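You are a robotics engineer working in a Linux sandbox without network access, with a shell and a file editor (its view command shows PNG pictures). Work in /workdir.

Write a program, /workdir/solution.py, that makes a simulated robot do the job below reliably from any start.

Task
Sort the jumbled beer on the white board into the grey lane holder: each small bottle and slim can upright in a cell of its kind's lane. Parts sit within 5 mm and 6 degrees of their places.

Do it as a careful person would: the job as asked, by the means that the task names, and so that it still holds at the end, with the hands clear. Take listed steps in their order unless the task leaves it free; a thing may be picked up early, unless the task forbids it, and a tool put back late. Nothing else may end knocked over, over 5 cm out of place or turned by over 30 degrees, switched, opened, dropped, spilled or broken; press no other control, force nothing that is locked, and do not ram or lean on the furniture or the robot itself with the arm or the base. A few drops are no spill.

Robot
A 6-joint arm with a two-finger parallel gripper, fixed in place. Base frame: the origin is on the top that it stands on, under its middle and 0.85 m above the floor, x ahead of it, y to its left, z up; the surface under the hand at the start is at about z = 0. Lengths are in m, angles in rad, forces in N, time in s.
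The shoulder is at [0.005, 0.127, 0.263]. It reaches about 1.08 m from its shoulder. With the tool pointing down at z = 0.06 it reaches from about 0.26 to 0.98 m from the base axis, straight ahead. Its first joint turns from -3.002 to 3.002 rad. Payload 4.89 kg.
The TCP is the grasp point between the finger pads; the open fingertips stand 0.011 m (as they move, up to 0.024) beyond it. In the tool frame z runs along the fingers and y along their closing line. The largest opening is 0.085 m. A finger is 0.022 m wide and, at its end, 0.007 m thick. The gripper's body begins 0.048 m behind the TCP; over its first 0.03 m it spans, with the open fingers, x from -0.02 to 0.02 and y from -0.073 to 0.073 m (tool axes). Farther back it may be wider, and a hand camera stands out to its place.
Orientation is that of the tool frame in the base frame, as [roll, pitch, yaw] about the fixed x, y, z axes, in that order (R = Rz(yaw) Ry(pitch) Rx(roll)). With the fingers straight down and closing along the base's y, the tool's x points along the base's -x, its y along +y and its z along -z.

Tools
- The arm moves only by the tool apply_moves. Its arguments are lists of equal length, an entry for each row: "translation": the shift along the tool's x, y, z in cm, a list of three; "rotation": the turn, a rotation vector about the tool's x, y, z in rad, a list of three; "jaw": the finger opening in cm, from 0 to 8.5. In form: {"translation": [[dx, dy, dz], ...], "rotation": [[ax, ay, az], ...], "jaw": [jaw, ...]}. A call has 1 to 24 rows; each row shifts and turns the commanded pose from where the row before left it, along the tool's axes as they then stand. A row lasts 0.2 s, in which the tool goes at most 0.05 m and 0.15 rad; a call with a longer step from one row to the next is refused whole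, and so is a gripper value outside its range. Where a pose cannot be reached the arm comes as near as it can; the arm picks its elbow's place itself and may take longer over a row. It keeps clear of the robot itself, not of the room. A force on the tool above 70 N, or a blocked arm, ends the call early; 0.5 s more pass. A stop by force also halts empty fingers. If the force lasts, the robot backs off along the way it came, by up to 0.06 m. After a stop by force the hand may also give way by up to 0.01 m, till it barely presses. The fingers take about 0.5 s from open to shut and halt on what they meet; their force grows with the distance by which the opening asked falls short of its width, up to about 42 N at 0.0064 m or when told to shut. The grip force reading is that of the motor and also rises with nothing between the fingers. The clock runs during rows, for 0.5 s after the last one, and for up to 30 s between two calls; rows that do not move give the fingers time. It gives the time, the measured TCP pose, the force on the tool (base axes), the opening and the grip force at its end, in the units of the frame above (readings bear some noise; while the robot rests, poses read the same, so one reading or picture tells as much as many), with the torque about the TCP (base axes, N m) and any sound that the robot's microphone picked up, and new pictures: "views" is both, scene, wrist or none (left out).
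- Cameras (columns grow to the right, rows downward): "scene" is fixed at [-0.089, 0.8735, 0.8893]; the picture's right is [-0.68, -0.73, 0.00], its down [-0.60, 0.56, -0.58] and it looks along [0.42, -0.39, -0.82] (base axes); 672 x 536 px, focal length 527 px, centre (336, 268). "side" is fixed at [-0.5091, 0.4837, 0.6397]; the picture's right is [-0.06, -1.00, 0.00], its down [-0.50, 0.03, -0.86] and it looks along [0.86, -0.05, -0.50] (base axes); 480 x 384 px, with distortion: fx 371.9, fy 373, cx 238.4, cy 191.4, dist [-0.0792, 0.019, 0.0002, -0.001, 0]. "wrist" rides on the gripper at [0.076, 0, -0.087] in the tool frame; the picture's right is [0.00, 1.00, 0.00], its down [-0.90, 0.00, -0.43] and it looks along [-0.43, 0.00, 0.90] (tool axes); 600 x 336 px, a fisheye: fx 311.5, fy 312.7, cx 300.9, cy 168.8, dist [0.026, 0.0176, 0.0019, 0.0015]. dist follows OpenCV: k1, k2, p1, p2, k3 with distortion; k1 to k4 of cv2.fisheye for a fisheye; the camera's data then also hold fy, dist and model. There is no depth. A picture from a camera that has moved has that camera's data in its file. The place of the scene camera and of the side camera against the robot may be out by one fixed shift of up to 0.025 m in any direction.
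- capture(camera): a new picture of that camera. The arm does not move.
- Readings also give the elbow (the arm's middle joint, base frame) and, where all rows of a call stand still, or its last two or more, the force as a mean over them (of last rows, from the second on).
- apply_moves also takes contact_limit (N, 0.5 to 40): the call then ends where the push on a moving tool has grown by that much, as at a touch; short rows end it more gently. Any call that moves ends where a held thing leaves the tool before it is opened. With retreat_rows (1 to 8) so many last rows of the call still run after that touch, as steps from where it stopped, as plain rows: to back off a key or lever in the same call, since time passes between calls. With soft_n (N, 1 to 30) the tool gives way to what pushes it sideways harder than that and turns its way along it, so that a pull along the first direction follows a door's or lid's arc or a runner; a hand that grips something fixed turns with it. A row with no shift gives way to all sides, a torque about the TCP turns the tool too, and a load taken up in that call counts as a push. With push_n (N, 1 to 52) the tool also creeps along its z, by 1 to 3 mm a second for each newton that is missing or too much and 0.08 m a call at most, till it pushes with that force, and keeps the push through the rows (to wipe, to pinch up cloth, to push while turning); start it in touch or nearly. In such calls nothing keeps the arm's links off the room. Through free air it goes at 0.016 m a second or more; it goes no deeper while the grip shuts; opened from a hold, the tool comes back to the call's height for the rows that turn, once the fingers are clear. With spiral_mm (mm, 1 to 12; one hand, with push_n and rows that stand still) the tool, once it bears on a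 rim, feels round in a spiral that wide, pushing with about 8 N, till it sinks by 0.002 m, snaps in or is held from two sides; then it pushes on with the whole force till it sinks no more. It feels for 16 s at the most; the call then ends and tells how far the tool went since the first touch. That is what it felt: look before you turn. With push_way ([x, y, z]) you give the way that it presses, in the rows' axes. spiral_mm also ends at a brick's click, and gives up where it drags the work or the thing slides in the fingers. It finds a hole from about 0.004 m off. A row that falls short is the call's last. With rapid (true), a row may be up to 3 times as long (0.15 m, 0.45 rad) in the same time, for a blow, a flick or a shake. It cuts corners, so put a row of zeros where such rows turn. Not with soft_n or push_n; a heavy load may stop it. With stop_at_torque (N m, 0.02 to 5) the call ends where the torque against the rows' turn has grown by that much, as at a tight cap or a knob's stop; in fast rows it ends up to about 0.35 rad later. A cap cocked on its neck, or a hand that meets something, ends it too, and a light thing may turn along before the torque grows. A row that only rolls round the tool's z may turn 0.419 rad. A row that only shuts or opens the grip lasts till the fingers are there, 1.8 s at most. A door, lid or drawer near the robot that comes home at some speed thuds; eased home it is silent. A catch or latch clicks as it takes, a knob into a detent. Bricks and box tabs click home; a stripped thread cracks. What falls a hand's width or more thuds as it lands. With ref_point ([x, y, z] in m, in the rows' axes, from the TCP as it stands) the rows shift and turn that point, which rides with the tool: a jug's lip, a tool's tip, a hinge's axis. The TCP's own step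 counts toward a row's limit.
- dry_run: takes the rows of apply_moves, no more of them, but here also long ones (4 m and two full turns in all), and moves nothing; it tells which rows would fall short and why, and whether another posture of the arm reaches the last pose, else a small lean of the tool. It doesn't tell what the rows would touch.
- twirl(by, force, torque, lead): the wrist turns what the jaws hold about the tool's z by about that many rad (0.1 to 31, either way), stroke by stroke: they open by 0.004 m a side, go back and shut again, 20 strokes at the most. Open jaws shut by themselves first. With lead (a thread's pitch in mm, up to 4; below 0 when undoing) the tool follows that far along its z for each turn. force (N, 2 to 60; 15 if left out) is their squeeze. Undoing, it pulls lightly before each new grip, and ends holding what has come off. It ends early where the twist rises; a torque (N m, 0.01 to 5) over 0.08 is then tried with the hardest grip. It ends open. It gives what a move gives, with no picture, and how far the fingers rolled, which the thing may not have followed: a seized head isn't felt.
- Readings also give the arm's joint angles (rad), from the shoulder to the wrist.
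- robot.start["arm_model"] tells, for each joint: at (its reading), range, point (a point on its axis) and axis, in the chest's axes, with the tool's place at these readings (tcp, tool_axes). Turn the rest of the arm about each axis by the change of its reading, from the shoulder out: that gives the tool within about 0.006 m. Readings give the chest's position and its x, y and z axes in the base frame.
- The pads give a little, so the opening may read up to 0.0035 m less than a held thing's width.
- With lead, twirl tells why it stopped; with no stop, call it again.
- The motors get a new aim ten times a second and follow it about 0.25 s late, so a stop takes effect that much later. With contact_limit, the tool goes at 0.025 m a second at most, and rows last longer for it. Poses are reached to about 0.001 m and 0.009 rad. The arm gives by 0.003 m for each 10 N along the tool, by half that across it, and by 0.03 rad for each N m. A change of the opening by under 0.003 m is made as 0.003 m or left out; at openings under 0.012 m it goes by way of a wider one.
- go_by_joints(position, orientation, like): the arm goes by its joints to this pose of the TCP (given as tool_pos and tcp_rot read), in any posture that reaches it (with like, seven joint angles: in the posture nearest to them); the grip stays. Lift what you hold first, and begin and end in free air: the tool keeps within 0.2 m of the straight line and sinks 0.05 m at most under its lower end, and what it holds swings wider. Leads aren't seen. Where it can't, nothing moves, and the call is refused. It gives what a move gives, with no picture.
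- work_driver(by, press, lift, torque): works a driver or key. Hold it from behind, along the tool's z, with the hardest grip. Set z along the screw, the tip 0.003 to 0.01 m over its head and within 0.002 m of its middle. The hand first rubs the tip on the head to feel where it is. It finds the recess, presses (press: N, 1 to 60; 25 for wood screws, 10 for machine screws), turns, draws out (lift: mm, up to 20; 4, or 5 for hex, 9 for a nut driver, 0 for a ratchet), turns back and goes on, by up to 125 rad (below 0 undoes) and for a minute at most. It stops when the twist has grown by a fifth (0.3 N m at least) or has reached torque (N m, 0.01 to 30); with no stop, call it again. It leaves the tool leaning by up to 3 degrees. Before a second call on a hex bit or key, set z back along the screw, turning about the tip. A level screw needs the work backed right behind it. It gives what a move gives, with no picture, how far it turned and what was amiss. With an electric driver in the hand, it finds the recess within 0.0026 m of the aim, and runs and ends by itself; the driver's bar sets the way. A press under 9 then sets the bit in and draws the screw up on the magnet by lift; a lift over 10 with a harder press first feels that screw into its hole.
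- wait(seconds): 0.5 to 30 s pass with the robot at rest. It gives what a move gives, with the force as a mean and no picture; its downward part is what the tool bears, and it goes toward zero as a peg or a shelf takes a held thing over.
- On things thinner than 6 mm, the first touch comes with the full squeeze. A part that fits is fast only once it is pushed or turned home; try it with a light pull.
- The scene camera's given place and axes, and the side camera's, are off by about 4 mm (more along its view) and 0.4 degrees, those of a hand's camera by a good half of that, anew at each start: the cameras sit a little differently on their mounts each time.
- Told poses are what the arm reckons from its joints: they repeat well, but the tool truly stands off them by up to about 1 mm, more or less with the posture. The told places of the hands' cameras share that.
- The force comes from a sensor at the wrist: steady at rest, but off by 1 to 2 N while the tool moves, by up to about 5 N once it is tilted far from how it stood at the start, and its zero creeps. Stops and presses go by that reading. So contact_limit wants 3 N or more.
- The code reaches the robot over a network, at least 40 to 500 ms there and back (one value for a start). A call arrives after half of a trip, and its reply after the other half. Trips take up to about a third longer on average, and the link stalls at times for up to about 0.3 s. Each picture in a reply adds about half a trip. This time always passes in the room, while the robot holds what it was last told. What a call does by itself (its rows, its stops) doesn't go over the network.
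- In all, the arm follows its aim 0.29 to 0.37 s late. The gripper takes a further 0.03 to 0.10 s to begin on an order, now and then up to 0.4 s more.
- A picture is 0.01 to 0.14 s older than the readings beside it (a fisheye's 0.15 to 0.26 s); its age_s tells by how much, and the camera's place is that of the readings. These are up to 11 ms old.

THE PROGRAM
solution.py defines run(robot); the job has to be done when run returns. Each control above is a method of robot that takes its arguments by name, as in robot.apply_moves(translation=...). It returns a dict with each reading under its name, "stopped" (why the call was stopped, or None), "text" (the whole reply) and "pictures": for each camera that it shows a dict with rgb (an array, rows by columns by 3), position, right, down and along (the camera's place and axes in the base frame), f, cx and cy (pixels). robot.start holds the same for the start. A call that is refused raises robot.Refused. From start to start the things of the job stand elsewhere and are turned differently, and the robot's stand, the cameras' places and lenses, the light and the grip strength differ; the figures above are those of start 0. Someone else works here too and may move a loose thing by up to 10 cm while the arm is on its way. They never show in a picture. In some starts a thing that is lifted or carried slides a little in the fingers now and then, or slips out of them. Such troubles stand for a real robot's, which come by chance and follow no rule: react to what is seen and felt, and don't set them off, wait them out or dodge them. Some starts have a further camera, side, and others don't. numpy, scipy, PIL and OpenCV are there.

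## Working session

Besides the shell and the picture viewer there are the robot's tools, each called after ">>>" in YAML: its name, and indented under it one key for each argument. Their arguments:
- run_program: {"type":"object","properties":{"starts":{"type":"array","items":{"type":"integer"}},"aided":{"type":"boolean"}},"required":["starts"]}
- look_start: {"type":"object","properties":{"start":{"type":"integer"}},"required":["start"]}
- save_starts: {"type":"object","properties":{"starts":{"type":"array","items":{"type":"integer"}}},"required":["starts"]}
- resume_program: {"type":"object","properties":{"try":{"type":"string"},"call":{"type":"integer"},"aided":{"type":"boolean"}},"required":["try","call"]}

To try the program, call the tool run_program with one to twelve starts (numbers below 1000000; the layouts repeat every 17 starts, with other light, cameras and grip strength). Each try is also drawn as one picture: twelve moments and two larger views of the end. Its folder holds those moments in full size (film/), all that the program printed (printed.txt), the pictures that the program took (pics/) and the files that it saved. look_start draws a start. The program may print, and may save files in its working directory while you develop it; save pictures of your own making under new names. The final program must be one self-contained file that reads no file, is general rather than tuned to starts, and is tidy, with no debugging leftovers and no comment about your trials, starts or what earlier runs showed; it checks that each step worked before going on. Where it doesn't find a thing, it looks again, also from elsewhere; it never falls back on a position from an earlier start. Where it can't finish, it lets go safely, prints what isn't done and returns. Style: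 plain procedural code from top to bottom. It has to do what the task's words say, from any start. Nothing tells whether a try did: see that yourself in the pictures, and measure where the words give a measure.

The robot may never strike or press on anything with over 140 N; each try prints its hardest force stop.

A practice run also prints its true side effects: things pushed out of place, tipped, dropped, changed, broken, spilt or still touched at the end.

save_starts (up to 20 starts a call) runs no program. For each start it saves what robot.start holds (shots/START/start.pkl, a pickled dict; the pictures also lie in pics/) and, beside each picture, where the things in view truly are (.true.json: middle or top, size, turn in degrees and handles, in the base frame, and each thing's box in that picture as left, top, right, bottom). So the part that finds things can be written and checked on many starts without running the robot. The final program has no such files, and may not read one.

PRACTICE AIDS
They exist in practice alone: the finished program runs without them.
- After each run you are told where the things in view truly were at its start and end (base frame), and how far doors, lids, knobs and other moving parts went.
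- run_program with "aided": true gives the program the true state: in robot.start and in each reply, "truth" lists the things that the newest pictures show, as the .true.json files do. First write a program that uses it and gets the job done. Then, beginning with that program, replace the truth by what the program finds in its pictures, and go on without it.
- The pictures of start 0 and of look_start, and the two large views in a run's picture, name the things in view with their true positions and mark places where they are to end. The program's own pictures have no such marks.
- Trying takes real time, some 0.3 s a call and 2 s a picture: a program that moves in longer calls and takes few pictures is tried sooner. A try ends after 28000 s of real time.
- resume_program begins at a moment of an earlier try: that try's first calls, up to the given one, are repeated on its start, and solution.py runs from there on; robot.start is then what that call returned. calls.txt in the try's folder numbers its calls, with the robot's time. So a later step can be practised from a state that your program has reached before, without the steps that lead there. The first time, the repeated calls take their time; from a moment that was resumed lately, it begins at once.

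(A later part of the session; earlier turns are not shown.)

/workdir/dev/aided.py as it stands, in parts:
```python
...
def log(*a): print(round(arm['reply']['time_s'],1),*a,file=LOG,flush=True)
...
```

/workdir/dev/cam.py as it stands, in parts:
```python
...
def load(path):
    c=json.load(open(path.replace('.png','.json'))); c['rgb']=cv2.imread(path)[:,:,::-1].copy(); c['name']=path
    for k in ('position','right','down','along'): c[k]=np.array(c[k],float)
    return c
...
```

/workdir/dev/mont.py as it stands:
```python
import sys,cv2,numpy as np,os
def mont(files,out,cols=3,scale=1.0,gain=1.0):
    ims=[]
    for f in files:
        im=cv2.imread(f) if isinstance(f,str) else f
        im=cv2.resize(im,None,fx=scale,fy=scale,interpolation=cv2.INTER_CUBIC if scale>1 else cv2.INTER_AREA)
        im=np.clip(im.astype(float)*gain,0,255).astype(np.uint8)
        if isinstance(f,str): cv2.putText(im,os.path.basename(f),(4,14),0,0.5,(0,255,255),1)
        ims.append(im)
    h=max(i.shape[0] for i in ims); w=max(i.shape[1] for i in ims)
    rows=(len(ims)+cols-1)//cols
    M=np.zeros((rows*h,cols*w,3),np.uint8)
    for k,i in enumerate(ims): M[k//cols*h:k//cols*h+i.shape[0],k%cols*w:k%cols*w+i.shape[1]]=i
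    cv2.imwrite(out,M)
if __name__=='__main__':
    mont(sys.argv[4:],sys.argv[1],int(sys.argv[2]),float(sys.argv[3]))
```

```bash
cd /workdir; for s in 3 5 7 10; do ls -l --time-style=full-iso runs/009_start$s | awk '/log.txt|solution/{printf "%s %s  ", substr($7,1,8),$9}'; echo; done; cat > dev/odd.py <<'E'
import sys,re,numpy as np
for f in sys.argv[1:]:
    print('==',f); first=True; plan=None
    for l in open(f+'/log.txt'):
        l=l.rstrip()
        if 'PLAN' in l: plan=l; first=False; continue
        if first: continue
        m=re.search(r'load off \[(.*?)\] tilt (\d+) (\d+)',l)
        if m and np.abs(np.array(m.group(1).split(),float)).max()<2 and abs(int(m.group(2))-int(m.group(3)))<2: continue
        m=re.search(r'set_down True (\S+)',l)
        if m and abs(float(m.group(1)))<1.6: continue
        if 'survey' in l: continue
        if plan: print(re.sub(r'\s+',' ',plan)[:150]); plan=None
        print('    ',re.sub(r'\s+',' ',l).replace("'",'')[:170])
E
python3 dev/odd.py runs/009_start3
```

```text
05:38:24 log.txt  05:20:42 solution.py  
05:35:40 log.txt  05:20:43 solution.py  
05:35:47 log.txt  05:20:42 solution.py  
05:40:36 log.txt  05:20:43 solution.py  
== runs/009_start3
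144.8 PLAN lager [0.186 0.776 0.076] g [ 0.186 0.776 0.132 0. 0. -0. ] -> [ 0.2615 0.3735 0.136 0. 0. -0. ] 0.0 # 68
     171.7 load off [-0.4 0.7 -5.7] tilt 0 0 w 0.0528 39.8 # 83
349.0 PLAN bottle [0.354 0.741 0.0965] g [ 0.354 0.741 0.18 -1.5708 0. 0. ] -> [ 0.1975 0.578 0.184 -1.5708 0. -0. ] 0.0 # 169
     376.4 load off [-0.2 -0.5 -5.6] tilt 0 0 w 0.0291 40.8 # 184
522.9 PLAN wheat [0.174 0.175 0.0355] g [0.1722 0.1879 0.0405 1.7104 0. 0.7 ] -> [ 0.4075 0.2243 0.089 -1.0472 -0. -0.8708] 2.8 # 253
     548.3 # 268 STOP stopped in row 15: the held thing left the tool; the commanded pose is now the measured one
     548.3 # 268 {heard: thud}
     552.4 UPSET stopped in row 15: the held thing left the tool; the commanded pose is now the measured one [0.1829 0.2239 0.1315 1.5775 0.0029 0.623 ] 0.0
     552.4 {name: slim wheat can, centre: [0.157, 0.198, 0.036], size: [0.053, 0.053, 0.134], yaw: -172.0, tilt: 90, foot_top_z: [-0.002, 0.073]}
     552.4 {name: slim lager can, centre: [0.261, 0.31, 0.08], size: [0.053, 0.053, 0.134], yaw: 67.0, tilt: 0, foot_top_z: [0.013, 0.147]}
     567.5 new wheat [0.157 0.198 0.0355] [-0.1392 0.9903 0. ]
567.5 PLAN wheat [0.157 0.198 0.0355] g [0.1552 0.2109 0.0405 1.7104 0. 0.7 ] -> [ 0.4075 0.2243 0.089 -1.0472 -0. -0.8708] 2.4 # 277
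     591.3 # 291 STOP stopped in row 10: the held thing left the tool; the commanded pose is now the measured one
     591.3 # 291 {heard: thud}
     594.6 UPSET stopped in row 10: the held thing left the tool; the commanded pose is now the measured one [0.1339 0.2325 0.1118 1.7082 0.0005 0.7 ] 0.0304
     594.6 # 294 {heard: thud, thud}
     611.6 new wheat [-0.956 -1.069 -0.823] [ 0.9511 -0.309 0. ]
     611.6 new wheat [0.192 0.452 0.08 ] [0. 0. 1.]
     611.6 new lager [0.189 0.381 0.08 ] [0. 0. 1.]
     611.6 new lager [0.252 0.316 0.08 ] [0. 0. 1.]
611.6 PLAN lager [0.256 0.126 0.076] g [0.256 0.126 0.1312 0.2618 0. 0.1 ] -> [0.3255 0.3735 0.1352 0.2618 0. 0.1 ] 0.8 # 301
     648.2 item differs lager [0.3255 0.3748 0.08 ] [0.319 0.374 0.08 ] [0. 0. 1.] 16
648.2 PLAN lager [0.319 0.374 0.08 ] g [ 0.319 0.374 0.136 0. 0. -0. ] -> [ 0.3255 0.3735 0.136 0. 0. -0. ] 0.1 # 320
     676.5 item differs lager [0.3252 0.3733 0.08 ] [0.318 0.374 0.08 ] [0. 0. 1.] 16
676.5 PLAN bottle [0.335 0.145 0.0965] g [ 0.335 0.145 0.18 0. 0. -0. ] -> [ 0.2615 0.578 0.184 0. 0. -0. ] 0.2 # 339
     710.5 set_down True 12.8 [-0.2, 1.7, -5.6] [0.46, -0.06, 0.02]
     715.9 set_down True 16.3 [0.1, 1.8, -4.4] [0.49, -0.04, 0.02]
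     721.5 set_down True 19.9 [-0.4, -0.2, -1.2] [0.18, -0.08, 0.01]
     728.5 set_down True 1.7 [0.5, 2.3, -3.0] [0.42, 0.02, 0.06]
732.8 PLAN wheat [0.436 0.125 0.076] g [ 0.436 0.125 0.132 -1.0472 0. 0. ] -> [ 0.2615 0.4445 0.136 0.7854 -0. -0. ] 1.7 # 372
     767.0 set_down True 5.5 [-0.7, 1.4, -3.1] [0.35, 0.19, -0.01]
     772.9 set_down True 7.4 [-0.5, 1.6, -2.8] [0.13, -0.12, 0.04]
     774.7 load off [ 1.6 1.4 -0.2] tilt 3 1 w 0.0528 39.5 # 395
     778.9 set_down True 7.4 [-0.1, 0.5, -2.6] [0.19, -0.06, 0.04]
     784.9 set_down True 5.5 [-1.3, 0.5, -2.8] [0.27, 0.11, 0.0]
     786.7 load off [0.7 1. 0.3] tilt 2 0 w 0.0528 39.6 # 403
     790.6 set_down True 7.3 [0.2, 1.0, -3.2] [0.2, -0.05, 0.04]
     792.4 load off [ 1.5 1.2 -0.1] tilt 3 1 w 0.0528 39.5 # 407
     792.4 UPSET the wheat would not go down [ 0.2621 0.4442 0.1529 0.7856 -0.0086 0.002 ] 0.0528
     792.4 {name: slim wheat can, centre: [0.258, 0.512, 0.08], size: [0.053, 0.053, 0.134], yaw: -27.0, tilt: 0, foot_top_z: [0.013, 0.147]}
     792.4 {name: slim wheat can, centre: [0.193, 0.515, 0.08], size: [0.053, 0.053, 0.134], yaw: 141.0, tilt: 0, foot_top_z: [0.013, 0.147]}
     792.4 {name: slim wheat can, centre: [0.192, 0.452, 0.08], size: [0.053, 0.053, 0.134], yaw: 158.0, tilt: 0, foot_top_z: [0.013, 0.147]}
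     792.4 {name: slim wheat can, centre: [0.264, 0.445, 0.095], size: [0.053, 0.053, 0.134], yaw: -171.0, tilt: 3, foot_top_z: [0.027, 0.164]}
     792.4 {name: slim lager can, centre: [0.318, 0.374, 0.08], size: [0.053, 0.053, 0.134], yaw: -103.0, tilt: 0, foot_top_z: [0.013, 0.147]}
     792.4 {name: slim lager can, centre: [0.189, 0.381, 0.08], size: [0.053, 0.053, 0.134], yaw: 96.0, tilt: 0, foot_top_z: [0.013, 0.147]}
     792.4 {name: slim lager can, centre: [0.254, 0.378, 0.08], size: [0.053, 0.053, 0.134], yaw: -173.0, tilt: 0, foot_top_z: [0.013, 0.147]}
     803.7 new wheat [0.254 0.442 0.084] [0. 0.342 0.9397]
803.7 PLAN lager [0.252 0.315 0.08 ] g [ 0.252 0.315 0.1352 -1.5708 0. -0.1 ] -> [ 0.1975 0.3105 0.1352 -1.5708 0. -0.1 ] 0.7 # 415
     833.4 set_down True 8.3 [0.1, -0.6, -3.1] [0.2, -0.03, 0.05]
     835.1 load off [ 0.5 2.2 -0.2] tilt 2 0 w 0.0528 40.9 # 434
     839.1 set_down True 8.3 [0.4, 0.8, -2.3] [0.12, 0.04, 0.01]
     841.0 load off [0.4 1.8 0. ] tilt 2 0 w 0.0528 40.7 # 438
     845.0 set_down True 8.1 [0.3, 0.5, -2.6] [0.07, 0.0, 0.04]
     846.8 load off [ 0.4 2. -0.2] tilt 2 0 w 0.0528 40.6 # 442
     850.9 set_down True 8.4 [0.4, -0.6, -2.6] [0.07, 0.03, 0.03]
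     852.7 load off [ 0.5 2. -0.4] tilt 3 0 w 0.0528 40.1 # 446
     856.8 set_down True 7.9 [0.4, -0.1, -2.5] [0.03, 0.07, 0.03]
     858.5 load off [-0.2 2.4 -0.2] tilt 3 0 w 0.0528 40.9 # 450
     858.5 UPSET the lager would not go down [ 0.1972 0.31 0.1515 -1.5708 -0.0016 -0.099 ] 0.0528
     858.5 {name: slim lager can, centre: [0.19, 0.381, 0.08], size: [0.053, 0.053, 0.134], yaw: 96.0, tilt: 0, foot_top_z: [0.013, 0.147]}
     858.5 {name: slim lager can, centre: [0.197, 0.313, 0.096], size: [0.053, 0.053, 0.134], yaw: 66.0, tilt: 3, foot_top_z: [0.028, 0.165]}
     858.5 {name: slim lager can, centre: [0.254, 0.378, 0.08], size: [0.053, 0.053, 0.134], yaw: -173.0, tilt: 0, foot_top_z: [0.013, 0.147]}
     873.3 new lager [0.189 0.315 0.08 ] [0. 0. 1.]
873.3 PLAN lager [0.189 0.315 0.08 ] g [0.189 0.315 0.1352 1.309 0. 0.1 ] -> [ 0.1975 0.3105 0.1352 1.309 -0. 0.1 ] 0.6 # 459
     900.2 set_down True 8.1 [-0.2, 0.1, -2.9] [0.14, -0.04, 0.05]
     902.0 load off [ 0.4 1.7 -0.2] tilt 2 0 w 0.0528 40.3 # 477
     906.1 set_down True 8.0 [0.6, 0.4, -2.5] [0.18, 0.04, 0.04]
     907.9 load off [0.7 2. 0. ] tilt 2 0 w 0.0528 40.0 # 481
     911.9 set_down True 8.0 [0.2, 0.3, -2.7] [0.23, -0.03, 0.05]
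     913.7 load off [ 1.1 2.8 -0.1] tilt 2 0 w 0.0528 40.7 # 485
     917.7 set_down True 7.9 [0.1, 0.6, -2.5] [0.14, -0.02, 0.06]
     919.5 load off [ 0. 1. -0.2] tilt 4 0 w 0.0528 39.5 # 489
     923.5 set_down True 8.0 [-0.2, 0.6, -1.9] [0.14, -0.05, 0.04]
     925.3 load off [ 0.1 0.7 -0.3] tilt 4 0 w 0.0528 40.3 # 493
     925.3 UPSET the lager would not go down [0.1967 0.3073 0.1518 1.3074 0.0016 0.108 ] 0.0528
     925.3 {name: slim lager can, centre: [0.19, 0.381, 0.08], size: [0.053, 0.053, 0.134], yaw: 96.0, tilt: 0, foot_top_z: [0.013, 0.147]}
     925.3 {name: slim lager can, centre: [0.198, 0.311, 0.096], size: [0.053, 0.053, 0.134], yaw: 70.0, tilt: 4, foot_top_z: [0.028, 0.165]}
     925.3 {name: slim lager can, centre: [0.254, 0.378, 0.08], size: [0.053, 0.053, 0.134], yaw: -173.0, tilt: 0, foot_top_z: [0.013, 0.147]}
     939.2 new lager [0.12 0.317 0.052] [ 0.8876 0.0777 -0.454 ]
939.2 PLAN lager [0.19 0.381 0.08 ] g [0.19 0.381 0.136 2.3562 0. 0. ] -> [ 0.1975 0.3735 0.136 2.618 0. -0. ] 1.5 # 502
     957.0 UPSET the fingers touched something [ 0.1902 0.3812 0.1529 2.3596 -0.0036 0.002 ] 0.0733
     957.0 {name: slim wheat can, centre: [0.192, 0.451, 0.08], size: [0.053, 0.053, 0.134], yaw: 158.0, tilt: 0, foot_top_z: [0.013, 0.147]}
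     957.0 {name: slim wheat can, centre: [0.254, 0.442, 0.084], size: [0.053, 0.053, 0.134], yaw: 160.0, tilt: 20, foot_top_z: [0.008, 0.159]}
     957.0 {name: slim lager can, centre: [0.19, 0.381, 0.08], size: [0.053, 0.053, 0.134], yaw: 96.0, tilt: 0, foot_top_z: [0.013, 0.147]}
     957.0 {name: slim lager can, centre: [0.12, 0.317, 0.052], size: [0.053, 0.053, 0.134], yaw: 95.0, tilt: 117, foot_top_z: [-0.01, 0.114]}
     957.0 {name: slim lager can, centre: [0.254, 0.378, 0.08], size: [0.053, 0.053, 0.134], yaw: -173.0, tilt: 0, foot_top_z: [0.013, 0.147]}
```

```bash
cd /workdir && cat > dev/rec.py <<'E'
import sys,pickle,numpy as np
np.set_printoptions(precision=4,suppress=True,linewidth=220)
R=pickle.load(open(sys.argv[1]+'/rec.pkl','rb'))
for r in R:
    if int(sys.argv[2])<=r['n']<=int(sys.argv[3]):
        p=r['reply']
        if 'tool_pos' in p: print(r['n'],p['time_s'],len(r['kw'].get('jaw',[])),'j',r['kw'].get('jaw',[None])[0],np.array(p['tool_pos']),np.round(p['tcp_rot'],2),'F',p['ft_force'],'T',p['torque'],p['gripper_width'],p['finger_force'],np.round(p['joint angles'],2)[[0,1,3,4]],(p['stopped'] or '')[:40],p.get('heard',''))
        else: print(r['n'],r['name'],r['kw'].get('camera',''))
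E
python3 dev/rec.py runs/009_start3 262 296; ls runs/009_start3/pics | awk -F_ '$1>=262 && $1<=302' | grep png | tr '\n' ' '; python3 - <<'E'
import pickle,numpy as np
R=pickle.load(open('/workdir/runs/009_start3/rec.pkl','rb'))
for n in (268,291): print(R[n-1]['reply']['text'][:700])
E
```

```text
262 540.7 3 j 7.7 [0.1724 0.1881 0.0955] [ 3.14 -0.7  -1.43] F [-0.2, 0.9, 1.4] T [0.04, -0.02, 0.1] 0.0771 0.1 [0.92 0.16 2.52 2.14]  
263 544.1 12 j 7.7 [0.1727 0.1876 0.0409] [ 3.14 -0.7  -1.43] F [0.3, 0.9, 1.3] T [0.01, 0.05, 0.05] 0.0771 0.1 [0.92 0.37 2.54 2.38]  
264 capture wrist
265 546.5 4 j 0 [0.1723 0.1879 0.041 ] [-3.14 -0.7  -1.44] F [-0.1, 0.9, 1.5] T [0.21, 0.08, 0.06] 0.0528 40.6 [0.92 0.37 2.55 2.38]  
266 548.3 4 j 0 [0.1721 0.1869 0.0528] [-3.13 -0.7  -1.44] F [0.5, 0.3, -1.3] T [0.12, 0.07, 0.01] 0.0528 40.5 [0.92 0.32 2.55 2.33]  
267 capture wrist
268 552.4 21 j 0 [0.1829 0.2239 0.1315] [ 3.14 -0.62 -1.56] F [-0.2, 0.9, 0.9] T [-0.03, -0.03, 0.07] 0.0 31.3 [0.89 0.08 2.4  1.97] stopped in row 15: the held thing left t thud
269 capture wrist
270 capture scene
271 555.5 4 j 6.0 [0.1828 0.2238 0.1313] [ 3.14 -0.62 -1.56] F [0.1, 0.4, 0.7] T [0.0, 0.01, 0.04] 0.0605 0.0 [0.89 0.08 2.4  1.97]  
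272 558.7 11 j 6.0 [0.1825 0.2241 0.2204] [ 3.14 -0.62 -1.56] F [0.2, 0.5, 0.9] T [0.03, 0.04, 0.02] 0.0605 0.0 [ 0.89 -0.12  2.29  1.66]  
273 dry_run 
274 564.7 23 j 8.5 [0.3517 0.4464 0.2386] [-3.14 -0.34 -2.96] F [-0.3, -0.7, -0.2] T [0.09, -0.03, 0.0] 0.0851 0.1 [0.67 0.3  1.72 1.72]  
275 567.5 9 j 8.5 [0.3603 0.4795 0.4196] [ 3.14 -0.3  -3.14] F [0.2, -1.0, -0.4] T [0.14, 0.05, -0.02] 0.0851 0.1 [0.69 0.24 1.33 1.34]  
276 capture scene
277 capture wrist
278 dry_run 
279 572.2 9 j 8.5 [0.3211 0.3859 0.2388] [ 3.14 -0.42 -2.64] F [-0.4, -0.3, 0.3] T [0.07, -0.05, 0.06] 0.0851 0.1 [0.65 0.23 1.81 1.62]  
280 577.4 21 j 8.5 [0.1554 0.2108 0.2203] [ 3.14 -0.7  -1.43] F [0.4, 0.5, 1.3] T [0.08, 0.07, 0.05] 0.0851 0.1 [ 1.   -0.14  2.32  1.61]  
281 dry_run 
282 capture wrist
283 581.5 12 j 7.7 [0.1555 0.2107 0.1056] [ 3.14 -0.7  -1.43] F [0.0, 0.6, 1.1] T [0.05, 0.01, 0.07] 0.0771 0.1 [1.   0.16 2.46 2.04]  
284 capture wrist
285 583.5 3 j 7.7 [0.1555 0.2108 0.0957] [-3.14 -0.7  -1.43] F [-0.1, 1.0, 1.5] T [0.05, 0.02, 0.08] 0.0771 0.1 [1.   0.19 2.46 2.08]  
286 586.9 12 j 7.7 [0.1553 0.2114 0.0402] [ 3.14 -0.7  -1.43] F [0.5, 0.9, 1.3] T [0.03, 0.09, 0.04] 0.0771 0.1 [1.01 0.39 2.49 2.3 ]  
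287 capture wrist
288 589.6 4 j 0 [0.1551 0.2117 0.0403] [-3.14 -0.7  -1.43] F [0.8, 0.8, 0.8] T [-0.03, 0.03, 0.08] 0.0528 41.0 [1.   0.39 2.48 2.3 ]  
289 591.3 4 j 0 [0.1553 0.2114 0.0521] [ 3.14 -0.7  -1.43] F [0.6, 0.7, -2.5] T [-0.04, 0.07, 0.01] 0.0528 40.4 [1.   0.34 2.48 2.25]  
290 capture wrist
291 594.6 10 j 0 [0.1339 0.2325 0.1118] [ 3.14 -0.7  -1.43] F [0.8, 1.2, -0.1] T [-0.15, 0.08, -0.05] 0.0304 3.7 [1.09 0.17 2.4  1.97] stopped in row 10: the held thing left t thud
292 capture wrist
293 capture scene
294 597.7 4 j 6.0 [0.1339 0.2325 0.1117] [ 3.14 -0.7  -1.43] F [0.4, 1.1, -0.3] T [-0.15, 0.04, -0.02] 0.0605 0.1 [1.09 0.17 2.4  1.97]  thud, thud
295 601.5 14 j 6.0 [0.1336 0.2324 0.2195] [ 3.14 -0.7  -1.43] F [0.3, 0.8, 1.2] T [0.02, 0.05, 0.0] 0.0605 0.0 [ 1.09 -0.09  2.27  1.58]  
296 dry_run 
264_wrist.png 267_wrist.png 273_wrist.png 278_wrist.png 280_wrist.png 284_wrist.png 287_wrist.png 290_wrist.png 295_wrist.png 302_wrist.png time_s: 552.4
tool_pos: [0.1829, 0.2239, 0.1315]
tcp_rot: [3.138, -0.623, -1.562]
ft_force: [-0.2, 0.9, 0.9]
torque: [-0.03, -0.03, 0.07]
gripper_width: 0.0
finger_force: 31.3
joint angles: [0.892, 0.079, 0.0, 2.403, 1.974, 1.948, -0.586]
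elbow: [0.076, 0.031, 0.687]
joints allow a turn about the tool's z of: [3.491, -2.443]
chest position: [0.0, -0.0, 0.263]
chest axes: [[1.0, 0.0, 0.0], [0.0, 1.0, 0.0], [0.0, 0.0, 1.0]]
heard: thud
stopped in row 15: the held thing left the tool; the commanded pose is now the measured one
time_s: 594.6
tool_pos: [0.1339, 0.2325, 0.1118]
tcp_rot: [3.141, -0.7, -1.433]
ft_force: [0.8, 1.2, -0.1]
torque: [-0.15, 0.08, -0.05]
gripper_width: 0.0304
finger_force: 3.7
joint angles: [1.086, 0.166, 0.0, 2.398, 1.967, 1.957, -0.503]
elbow: [0.087, 0.0659, 0.6819]
joints allow a turn about the tool's z of: [3.491, -2.443]
chest position: [0.0, -0.0, 0.263]
chest axes: [[1.0, 0.0, 0.0], [0.0, 1.0, 0.0], [0.0, 0.0, 1.0]]
heard: thud
stopped in row 10: the held thing left the tool; the commanded pose is now the measured one
```

```bash
cd /workdir && python3 dev/odd.py runs/009_start{5,7,10}
```

```text
== runs/009_start5
== runs/009_start7
199.2 PLAN lager [0.44 0.265 0.076] g [ 0.44 0.265 0.132 -2.3562 0. -0. ] -> [ 0.2615 0.3105 0.136 -1.5708 0. -0. ] 0.2 # 109
     199.2 UPSET no way to the lager [0.4409 0.2685 0.2533 1.3081 0.0026 1.475 ] 0.064
     199.2 {name: small pilsner bottle, centre: [0.548, 0.257, 0.088], size: [0.055, 0.055, 0.175], yaw: -23.0, tilt: 0, foot_top_z: [0.0, 0.175]}
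     199.2 {name: slim lager can, centre: [0.349, 0.212, 0.076], size: [0.053, 0.053, 0.134], yaw: -150.0, tilt: 0, foot_top_z: [0.009, 0.143]}
     199.2 {name: slim lager can, centre: [0.44, 0.265, 0.076], size: [0.053, 0.053, 0.134], yaw: 38.0, tilt: 0, foot_top_z: [0.009, 0.143]}
449.8 PLAN wheat [0.186 0.805 0.076] g [0.186 0.805 0.132 1.309 0. 0. ] -> [ 0.2615 0.5075 0.136 0. 0. -0. ] 0.4 # 245
     449.8 UPSET no way to the wheat [0.1774 0.8012 0.2197 3.6613 0.005 1.074 ] 0.0645
     449.8 {name: slim wheat can, centre: [0.186, 0.805, 0.076], size: [0.053, 0.053, 0.134], yaw: 160.0, tilt: 0, foot_top_z: [0.009, 0.143]}
     449.8 {name: slim lager can, centre: [0.262, 0.738, 0.076], size: [0.053, 0.053, 0.134], yaw: -56.0, tilt: 0, foot_top_z: [0.009, 0.143]}
539.3 PLAN bottle [0.548 0.696 0.0875] g [ 0.548 0.696 0.171 -0.7854 0. -0. ] -> [ 0.2615 0.641 0.184 -0.7854 0. -0. ] 0.5 # 296
     544.5 # 301 {the forearm leant on something, up to 16 N: }
     546.0 # 303 {the forearm leant on something, up to 17 N: }
     547.4 # 304 {the forearm leant on something, up to 28 N: }
     551.7 # 307 {the forearm leant on something, up to 45 N: , hardest press of base, trunk or arm so far: 41 N}
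     554.4 # 309 {the forearm leant on something, up to 32 N: , hardest press of base, trunk or arm so far: 41 N}
     559.0 # 310 {hardest press of base, trunk or arm so far: 41 N}
     561.2 # 312 {hardest press of base, trunk or arm so far: 41 N}
     563.4 # 313 {hardest press of base, trunk or arm so far: 41 N}
     566.0 # 314 {hardest press of base, trunk or arm so far: 41 N}
     567.7 # 315 {hardest press of base, trunk or arm so far: 41 N}
569.8 PLAN wheat [0.442 0.735 0.076] g [0.442 0.735 0.132 1.0472 0. 0. ] -> [ 0.2615 0.4445 0.136 0.7854 0. -0. ] 1.0 # 316
     569.8 # 318 {hardest press of base, trunk or arm so far: 41 N}
     576.1 # 319 {hardest press of base, trunk or arm so far: 41 N}
     577.4 # 322 {hardest press of base, trunk or arm so far: 41 N}
     579.3 # 324 {hardest press of base, trunk or arm so far: 41 N}
     580.7 # 325 {hardest press of base, trunk or arm so far: 41 N}
     582.9 # 327 {hardest press of base, trunk or arm so far: 41 N}
     584.9 # 328 {hardest press of base, trunk or arm so far: 41 N}
     587.5 # 330 {hardest press of base, trunk or arm so far: 41 N}
     592.7 # 331 {hardest press of base, trunk or arm so far: 41 N}
     594.4 # 333 {hardest press of base, trunk or arm so far: 41 N}
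     596.6 # 334 {hardest press of base, trunk or arm so far: 41 N}
     599.1 # 335 {hardest press of base, trunk or arm so far: 41 N}
     600.9 # 336 {hardest press of base, trunk or arm so far: 41 N}
603.6 PLAN wheat [0.259 0.21 0.076] g [0.259 0.21 0.132 2.3562 0. 0. ] -> [ 0.2615 0.5075 0.136 2.3562 0. -0. ] 1.4 # 337
     603.6 # 339 {hardest press of base, trunk or arm so far: 41 N}
     609.4 # 340 {hardest press of base, trunk or arm so far: 41 N}
     610.8 # 343 {hardest press of base, trunk or arm so far: 41 N}
     612.6 # 345 {hardest press of base, trunk or arm so far: 41 N}
     614.0 # 346 {hardest press of base, trunk or arm so far: 41 N}
     616.4 # 348 {hardest press of base, trunk or arm so far: 41 N}
     618.2 # 349 {hardest press of base, trunk or arm so far: 41 N}
     620.8 # 351 {hardest press of base, trunk or arm so far: 41 N}
     626.2 # 352 {hardest press of base, trunk or arm so far: 41 N}
     629.3 # 354 {hardest press of base, trunk or arm so far: 41 N}
     631.5 # 355 {hardest press of base, trunk or arm so far: 41 N}
     634.1 # 356 {hardest press of base, trunk or arm so far: 41 N}
     635.8 # 357 {hardest press of base, trunk or arm so far: 41 N}
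638.6 PLAN wheat [0.186 0.805 0.076] g [0.186 0.805 0.132 1.8326 0. 0. ] -> [ 0.3255 0.4445 0.136 3.1416 0. -0. ] 0.4 # 358
     638.6 # 360 {hardest press of base, trunk or arm so far: 41 N}
     643.8 # 363 {hardest press of base, trunk or arm so far: 41 N}
     645.7 # 365 {hardest press of base, trunk or arm so far: 41 N}
     647.1 # 366 {hardest press of base, trunk or arm so far: 41 N}
     649.5 # 368 {hardest press of base, trunk or arm so far: 41 N}
     651.3 # 369 {hardest press of base, trunk or arm so far: 41 N}
     653.8 # 371 {hardest press of base, trunk or arm so far: 41 N}
     659.2 # 372 {hardest press of base, trunk or arm so far: 41 N}
     664.4 # 374 {hardest press of base, trunk or arm so far: 41 N}
     666.6 # 375 {hardest press of base, trunk or arm so far: 41 N}
     669.5 # 376 {hardest press of base, trunk or arm so far: 41 N}
     671.2 # 377 {hardest press of base, trunk or arm so far: 41 N}
674.0 PLAN wheat [0.567 0.123 0.067] g [ 0.567 0.123 0.123 -0.7854 0. -0. ] -> [ 0.3255 0.5075 0.136 -0.7854 0. -0. ] 3.7 # 378
     674.0 # 380 {hardest press of base, trunk or arm so far: 41 N}
     677.1 # 381 {hardest press of base, trunk or arm so far: 41 N}
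     681.8 # 382 {hardest press of base, trunk or arm so far: 41 N}
     687.1 # 385 {hardest press of base, trunk or arm so far: 41 N}
     689.0 # 387 {hardest press of base, trunk or arm so far: 41 N}
     690.4 # 388 {hardest press of base, trunk or arm so far: 41 N}
     692.8 # 390 {hardest press of base, trunk or arm so far: 41 N}
     694.7 # 391 {hardest press of base, trunk or arm so far: 41 N}
     697.4 # 393 {hardest press of base, trunk or arm so far: 41 N}
     701.2 # 394 {hardest press of base, trunk or arm so far: 41 N}
     706.6 # 396 {hardest press of base, trunk or arm so far: 41 N}
     708.8 # 397 {hardest press of base, trunk or arm so far: 41 N}
     711.3 # 398 {hardest press of base, trunk or arm so far: 41 N}
     713.0 # 399 {hardest press of base, trunk or arm so far: 41 N}
715.7 PLAN lager [0.349 0.212 0.076] g [ 0.349 0.212 0.1312 -1.8326 0. -0.1 ] -> [ 0.1975 0.3105 0.1352 -1.5708 0. -0.1 ] 0.6 # 400
     715.7 # 402 {hardest press of base, trunk or arm so far: 41 N}
     721.2 # 405 {hardest press of base, trunk or arm so far: 41 N}
     723.0 # 407 {hardest press of base, trunk or arm so far: 41 N}
     724.5 # 408 {hardest press of base, trunk or arm so far: 41 N}
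     726.8 # 410 {hardest press of base, trunk or arm so far: 41 N}
     728.6 # 411 {hardest press of base, trunk or arm so far: 41 N}
     731.2 # 413 {hardest press of base, trunk or arm so far: 41 N}
     735.2 # 415 {hardest press of base, trunk or arm so far: 41 N}
     737.4 # 416 {hardest press of base, trunk or arm so far: 41 N}
     740.0 # 417 {hardest press of base, trunk or arm so far: 41 N}
     741.8 # 418 {hardest press of base, trunk or arm so far: 41 N}
744.5 PLAN lager [0.256 0.126 0.076] g [0.256 0.126 0.1312 0.2618 0. 0.1 ] -> [ 0.2615 0.3105 0.1352 -0.7854 0. 0.1 ] 2.9 # 419
     744.5 # 421 {hardest press of base, trunk or arm so far: 41 N}
     747.1 # 422 {hardest press of base, trunk or arm so far: 41 N}
     752.4 # 425 {hardest press of base, trunk or arm so far: 41 N}
     754.3 # 427 {hardest press of base, trunk or arm so far: 41 N}
     755.8 # 428 {hardest press of base, trunk or arm so far: 41 N}
     758.1 # 430 {hardest press of base, trunk or arm so far: 41 N}
     759.9 # 431 {hardest press of base, trunk or arm so far: 41 N}
     762.5 # 433 {hardest press of base, trunk or arm so far: 41 N}
     766.7 # 435 {hardest press of base, trunk or arm so far: 41 N}
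     769.1 # 436 {hardest press of base, trunk or arm so far: 41 N}
     771.9 # 437 {hardest press of base, trunk or arm so far: 41 N}
     773.6 # 438 {hardest press of base, trunk or arm so far: 41 N}
776.4 PLAN lager [0.262 0.738 0.076] g [ 0.262 0.738 0.132 -1.0472 0. 0. ] -> [ 0.3255 0.3735 0.136 -0.7854 -0. -0. ] 1.3 # 439
     776.4 # 441 {hardest press of base, trunk or arm so far: 41 N}
     782.3 # 444 {hardest press of base, trunk or arm so far: 41 N}
     784.1 # 446 {hardest press of base, trunk or arm so far: 41 N}
     785.5 # 447 {hardest press of base, trunk or arm so far: 41 N}
     787.9 # 449 {hardest press of base, trunk or arm so far: 41 N}
     789.7 # 450 {hardest press of base, trunk or arm so far: 41 N}
     792.2 # 452 {hardest press of base, trunk or arm so far: 41 N}
     795.5 # 453 {hardest press of base, trunk or arm so far: 41 N}
     800.6 # 454 {hardest press of base, trunk or arm so far: 41 N}
     802.9 # 456 {hardest press of base, trunk or arm so far: 41 N}
     805.2 # 457 {hardest press of base, trunk or arm so far: 41 N}
     807.6 # 458 {hardest press of base, trunk or arm so far: 41 N}
     809.4 # 459 {hardest press of base, trunk or arm so far: 41 N}
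812.1 PLAN lager [0.44 0.265 0.076] g [0.44 0.265 0.132 1.0472 0. 0. ] -> [ 0.3255 0.3105 0.136 0.7854 0. -0. ] 1.3 # 460
     812.1 # 462 {hardest press of base, trunk or arm so far: 41 N}
     818.2 # 463 {hardest press of base, trunk or arm so far: 41 N}
     819.5 # 466 {hardest press of base, trunk or arm so far: 41 N}
     821.4 # 468 {hardest press of base, trunk or arm so far: 41 N}
     822.8 # 469 {hardest press of base, trunk or arm so far: 41 N}
     825.2 # 471 {hardest press of base, trunk or arm so far: 41 N}
     827.0 # 472 {hardest press of base, trunk or arm so far: 41 N}
     829.5 # 474 {hardest press of base, trunk or arm so far: 41 N}
     832.4 # 476 {hardest press of base, trunk or arm so far: 41 N}
     834.6 # 477 {hardest press of base, trunk or arm so far: 41 N}
     837.3 # 478 {hardest press of base, trunk or arm so far: 41 N}
     839.1 # 479 {hardest press of base, trunk or arm so far: 41 N}
     841.8 # 482 {hardest press of base, trunk or arm so far: 41 N}
== runs/009_start10
3.2 PLAN lager [0.436 0.627 0.0355] g [ 0.4374 0.6141 0.0405 -1.4661 0. 0.7 ] -> [ 0.4352 0.6237 0.089 0.2618 -0. -0.8708] 1.2 # 4
     26.2 # 16 STOP stopped in row 9: the held thing left the tool; the commanded pose is now the measured one
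     29.1 UPSET stopped in row 9: the held thing left the tool; the commanded pose is now the measured one [ 0.4382 0.6138 0.0871 -1.4651 0.0066 0.703 ] 0.0
     29.1 {name: slim lager can, centre: [0.438, 0.628, 0.036], size: [0.053, 0.053, 0.134], yaw: 6.0, tilt: 90, foot_top_z: [0.004, 0.067]}
     45.6 new lager [0.46 0.63 0.0355] [ 0.1045 -0.9945 0. ]
248.2 PLAN wheat [0.424 0.472 0.0355] g [ 0.4254 0.4849 0.0405 -1.6755 0. -0.7 ] -> [ 0.4425 0.4707 0.089 -1.0472 0. 0.8708] 1.0 # 112
     275.1 load off [ -0. -2.1 -21.6] tilt 90 90 w 0.0516 24.8 # 125
337.4 PLAN bottle [0.436 0.207 0.0965] g [ 0.436 0.207 0.18 -1.8326 0. 0. ] -> [ 0.1975 0.578 0.184 -1.8326 0. -0. ] 0.0 # 153
     378.3 set_down True 6.3 [0.2, -0.2, -3.5] [0.05, 0.0, -0.01]
     380.2 load off [-0.4 0.1 -6.7] tilt 0 0 w 0.0293 24.7 # 173
390.3 PLAN lager [0.436 0.32 0.0355] g [ 0.434 0.3072 0.0405 1.4137 0. -0.1 ] -> [0.44 0.33 0.089 1.5708 0. 1.4708] 1.1 # 178
     425.0 # 194 STOP stopped in row 6: the held thing left the tool; the commanded pose is now the measured one
     427.0 UPSET stopped in row 6: the held thing left the tool; the commanded pose is now the measured one [ 0.4383 0.323 0.1149 1.5221 -0.0037 0.979 ] 0.0
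     427.0 {name: slim lager can, centre: [0.435, 0.283, 0.036], size: [0.053, 0.053, 0.134], yaw: -4.0, tilt: 90, foot_top_z: [-0.002, 0.073]}
     444.8 new lager [0.435 0.283 0.0355] [-0.0698 -0.9976 0. ]
710.6 PLAN wheat [0.174 0.175 0.0355] g [0.1722 0.1879 0.0405 1.7104 0. 0.7 ] -> [ 0.4375 0.2843 0.089 -1.0472 -0. -0.8708] 3.8 # 326
     760.4 load off [ 6.7 -11.1 -7.5] tilt 1 0 w 0.0528 24.8 # 346
773.1 PLAN wheat [0.44 0.279 0.076] g [ 0.44 0.279 0.132 0. 0. -0. ] -> [ 0.2615 0.4445 0.136 -0.7854 0. -0. ] 1.6 # 351
     793.9 # 364 STOP stopped in row 8: the held thing left the tool; the commanded pose is now the measured one
     796.9 UPSET stopped in row 8: the held thing left the tool; the commanded pose is now the measured one [ 0.3812 0.3615 0.1908 -0.2986 -0.0056 -0.004 ] 0.0
     796.9 {name: slim wheat can, centre: [0.417, 0.31, 0.076], size: [0.053, 0.053, 0.134], yaw: 16.0, tilt: 0, foot_top_z: [0.009, 0.143]}
     796.9 {name: slim lager can, centre: [0.262, 0.374, 0.08], size: [0.053, 0.053, 0.134], yaw: -169.0, tilt: 0, foot_top_z: [0.013, 0.147]}
     806.5 new wheat [0.417 0.31 0.076] [0. 0. 1.]
1090.0 PLAN bottle [0.454 0.87 0.095] g [ 0.454 0.8845 0.1864 -1.5708 0. 0.5429] -> [ 0.425 0.79 0.189 -1.5708 0. 0.7 ] 6.4 # 511
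     1110.9 load off [ 0.4 -2.4 0.8] tilt 11 9 w 0.0293 24.1 # 524
     1116.0 load off [-0. 5.7 -0.3] tilt 1 0 w 0.0293 25.0 # 526
```

```bash
cd /workdir && python3 - <<'E'
import pickle,numpy as np
R=pickle.load(open('/workdir/runs/009_start3/rec.pkl','rb'))
for r in R[262:301]:
    T=r['reply'].get('truth')
    if T and r['n'] in (267,269,276,287,290,291,292,293,294,295,300):
        print(r['n'],r['name'],[(t['centre'],t['tilt']) for t in T if (t['centre'][0]<0.3 and 0.15<t['centre'][1]<0.46 or t['centre'][0]<0.13)])
for n in (268,291):
    k=R[n-1]['kw']; print(len(k['jaw']),np.round(np.linalg.norm(k['translation'],axis=1),1))
E
sed -n '255,300p' runs/009_start3/calls.txt | cut -c1-60 | grep -n capture | tr '\n' ';'; ls runs/009_start3/pics/*scene.png; python3 dev/mont.py /tmp/m.png 3 1.0 runs/009_start3/pics/{267,273,290,295}_wrist.png $(ls runs/009_start3/pics/*scene.png | sed -n '3p;5p')
```

```text
267 capture [([0.174, 0.174, 0.047], 90), ([0.198, 0.444, 0.08], 0), ([0.197, 0.373, 0.08], 0), ([0.261, 0.31, 0.08], 0), ([0.261, 0.373, 0.08], 0)]
269 capture [([0.157, 0.198, 0.036], 90), ([0.198, 0.444, 0.08], 0), ([0.197, 0.373, 0.08], 0), ([0.261, 0.31, 0.08], 0), ([0.261, 0.373, 0.08], 0)]
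276 capture [([0.157, 0.198, 0.036], 90), ([0.198, 0.444, 0.08], 0), ([0.197, 0.373, 0.08], 0), ([0.261, 0.31, 0.08], 0), ([0.261, 0.373, 0.08], 0)]
287 capture [([0.157, 0.198, 0.036], 90), ([0.198, 0.444, 0.08], 0), ([0.197, 0.373, 0.08], 0), ([0.261, 0.31, 0.08], 0), ([0.261, 0.373, 0.08], 0)]
290 capture [([0.157, 0.198, 0.047], 90), ([0.198, 0.444, 0.08], 0), ([0.197, 0.373, 0.08], 0), ([0.261, 0.31, 0.08], 0), ([0.261, 0.373, 0.08], 0)]
291 apply_moves [([-0.009, 0.189, 0.027], 90), ([0.192, 0.452, 0.08], 0), ([0.189, 0.381, 0.08], 0), ([0.252, 0.316, 0.08], 0), ([0.254, 0.379, 0.08], 0)]
292 capture [([-0.105, 0.172, 0.027], 90), ([0.192, 0.452, 0.08], 0), ([0.189, 0.381, 0.08], 0), ([0.252, 0.316, 0.08], 0), ([0.254, 0.379, 0.08], 0)]
293 capture [([-0.251, 0.161, -0.511], 126), ([0.192, 0.452, 0.08], 0), ([0.189, 0.381, 0.08], 0), ([0.252, 0.316, 0.08], 0), ([0.254, 0.379, 0.08], 0)]
294 apply_moves [([-0.795, -0.577, -0.823], 90), ([0.192, 0.452, 0.08], 0), ([0.189, 0.381, 0.08], 0), ([0.252, 0.316, 0.08], 0), ([0.254, 0.379, 0.08], 0)]
295 apply_moves [([-0.956, -1.068, -0.823], 90), ([0.192, 0.452, 0.08], 0), ([0.189, 0.381, 0.08], 0), ([0.252, 0.316, 0.08], 0), ([0.254, 0.379, 0.08], 0)]
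300 capture [([-0.956, -1.069, -0.823], 90), ([0.192, 0.452, 0.08], 0), ([0.189, 0.381, 0.08], 0), ([0.252, 0.316, 0.08], 0), ([0.254, 0.379, 0.08], 0)]
21 [0.8 1.5 0.8 0.  0.6 1.5 1.7 1.5 0.6 0.  0.2 0.5 0.8 0.9 1.  1.  0.9 0.8
 0.5 0.2 0. ]
10 [0.8 1.4 0.8 0.  0.6 1.5 1.7 1.5 0.6 0. ]
5:259 535.1 s capture;7:261 539.0 s capture;10:264 544.4 s capture;13:267 548.6 s capture;15:269 552.7 s capture;16:270 553.2 s capture;22:276 567.8 s capture;23:277 568.2 s capture;28:282 578.0 s capture;30:284 581.8 s capture;33:287 587.2 s capture;36:290 591.6 s capture;38:292 594.9 s capture;39:293 595.4 s capture;46:300 611.9 s capture;runs/009_start3/pics/000_scene.png
runs/009_start3/pics/003_scene.png
runs/009_start3/pics/314_scene.png
runs/009_start3/pics/320_scene.png
runs/009_start3/pics/337_scene.png
runs/009_start3/pics/344_scene.png
runs/009_start3/pics/457_scene.png
runs/009_start3/pics/462_scene.png
runs/009_start3/pics/501_scene.png
runs/009_start3/pics/507_scene.png
runs/009_start3/pics/545_scene.png
runs/009_start3/pics/551_scene.png
runs/009_start3/pics/563_scene.png
runs/009_start3/pics/567_scene.png
```

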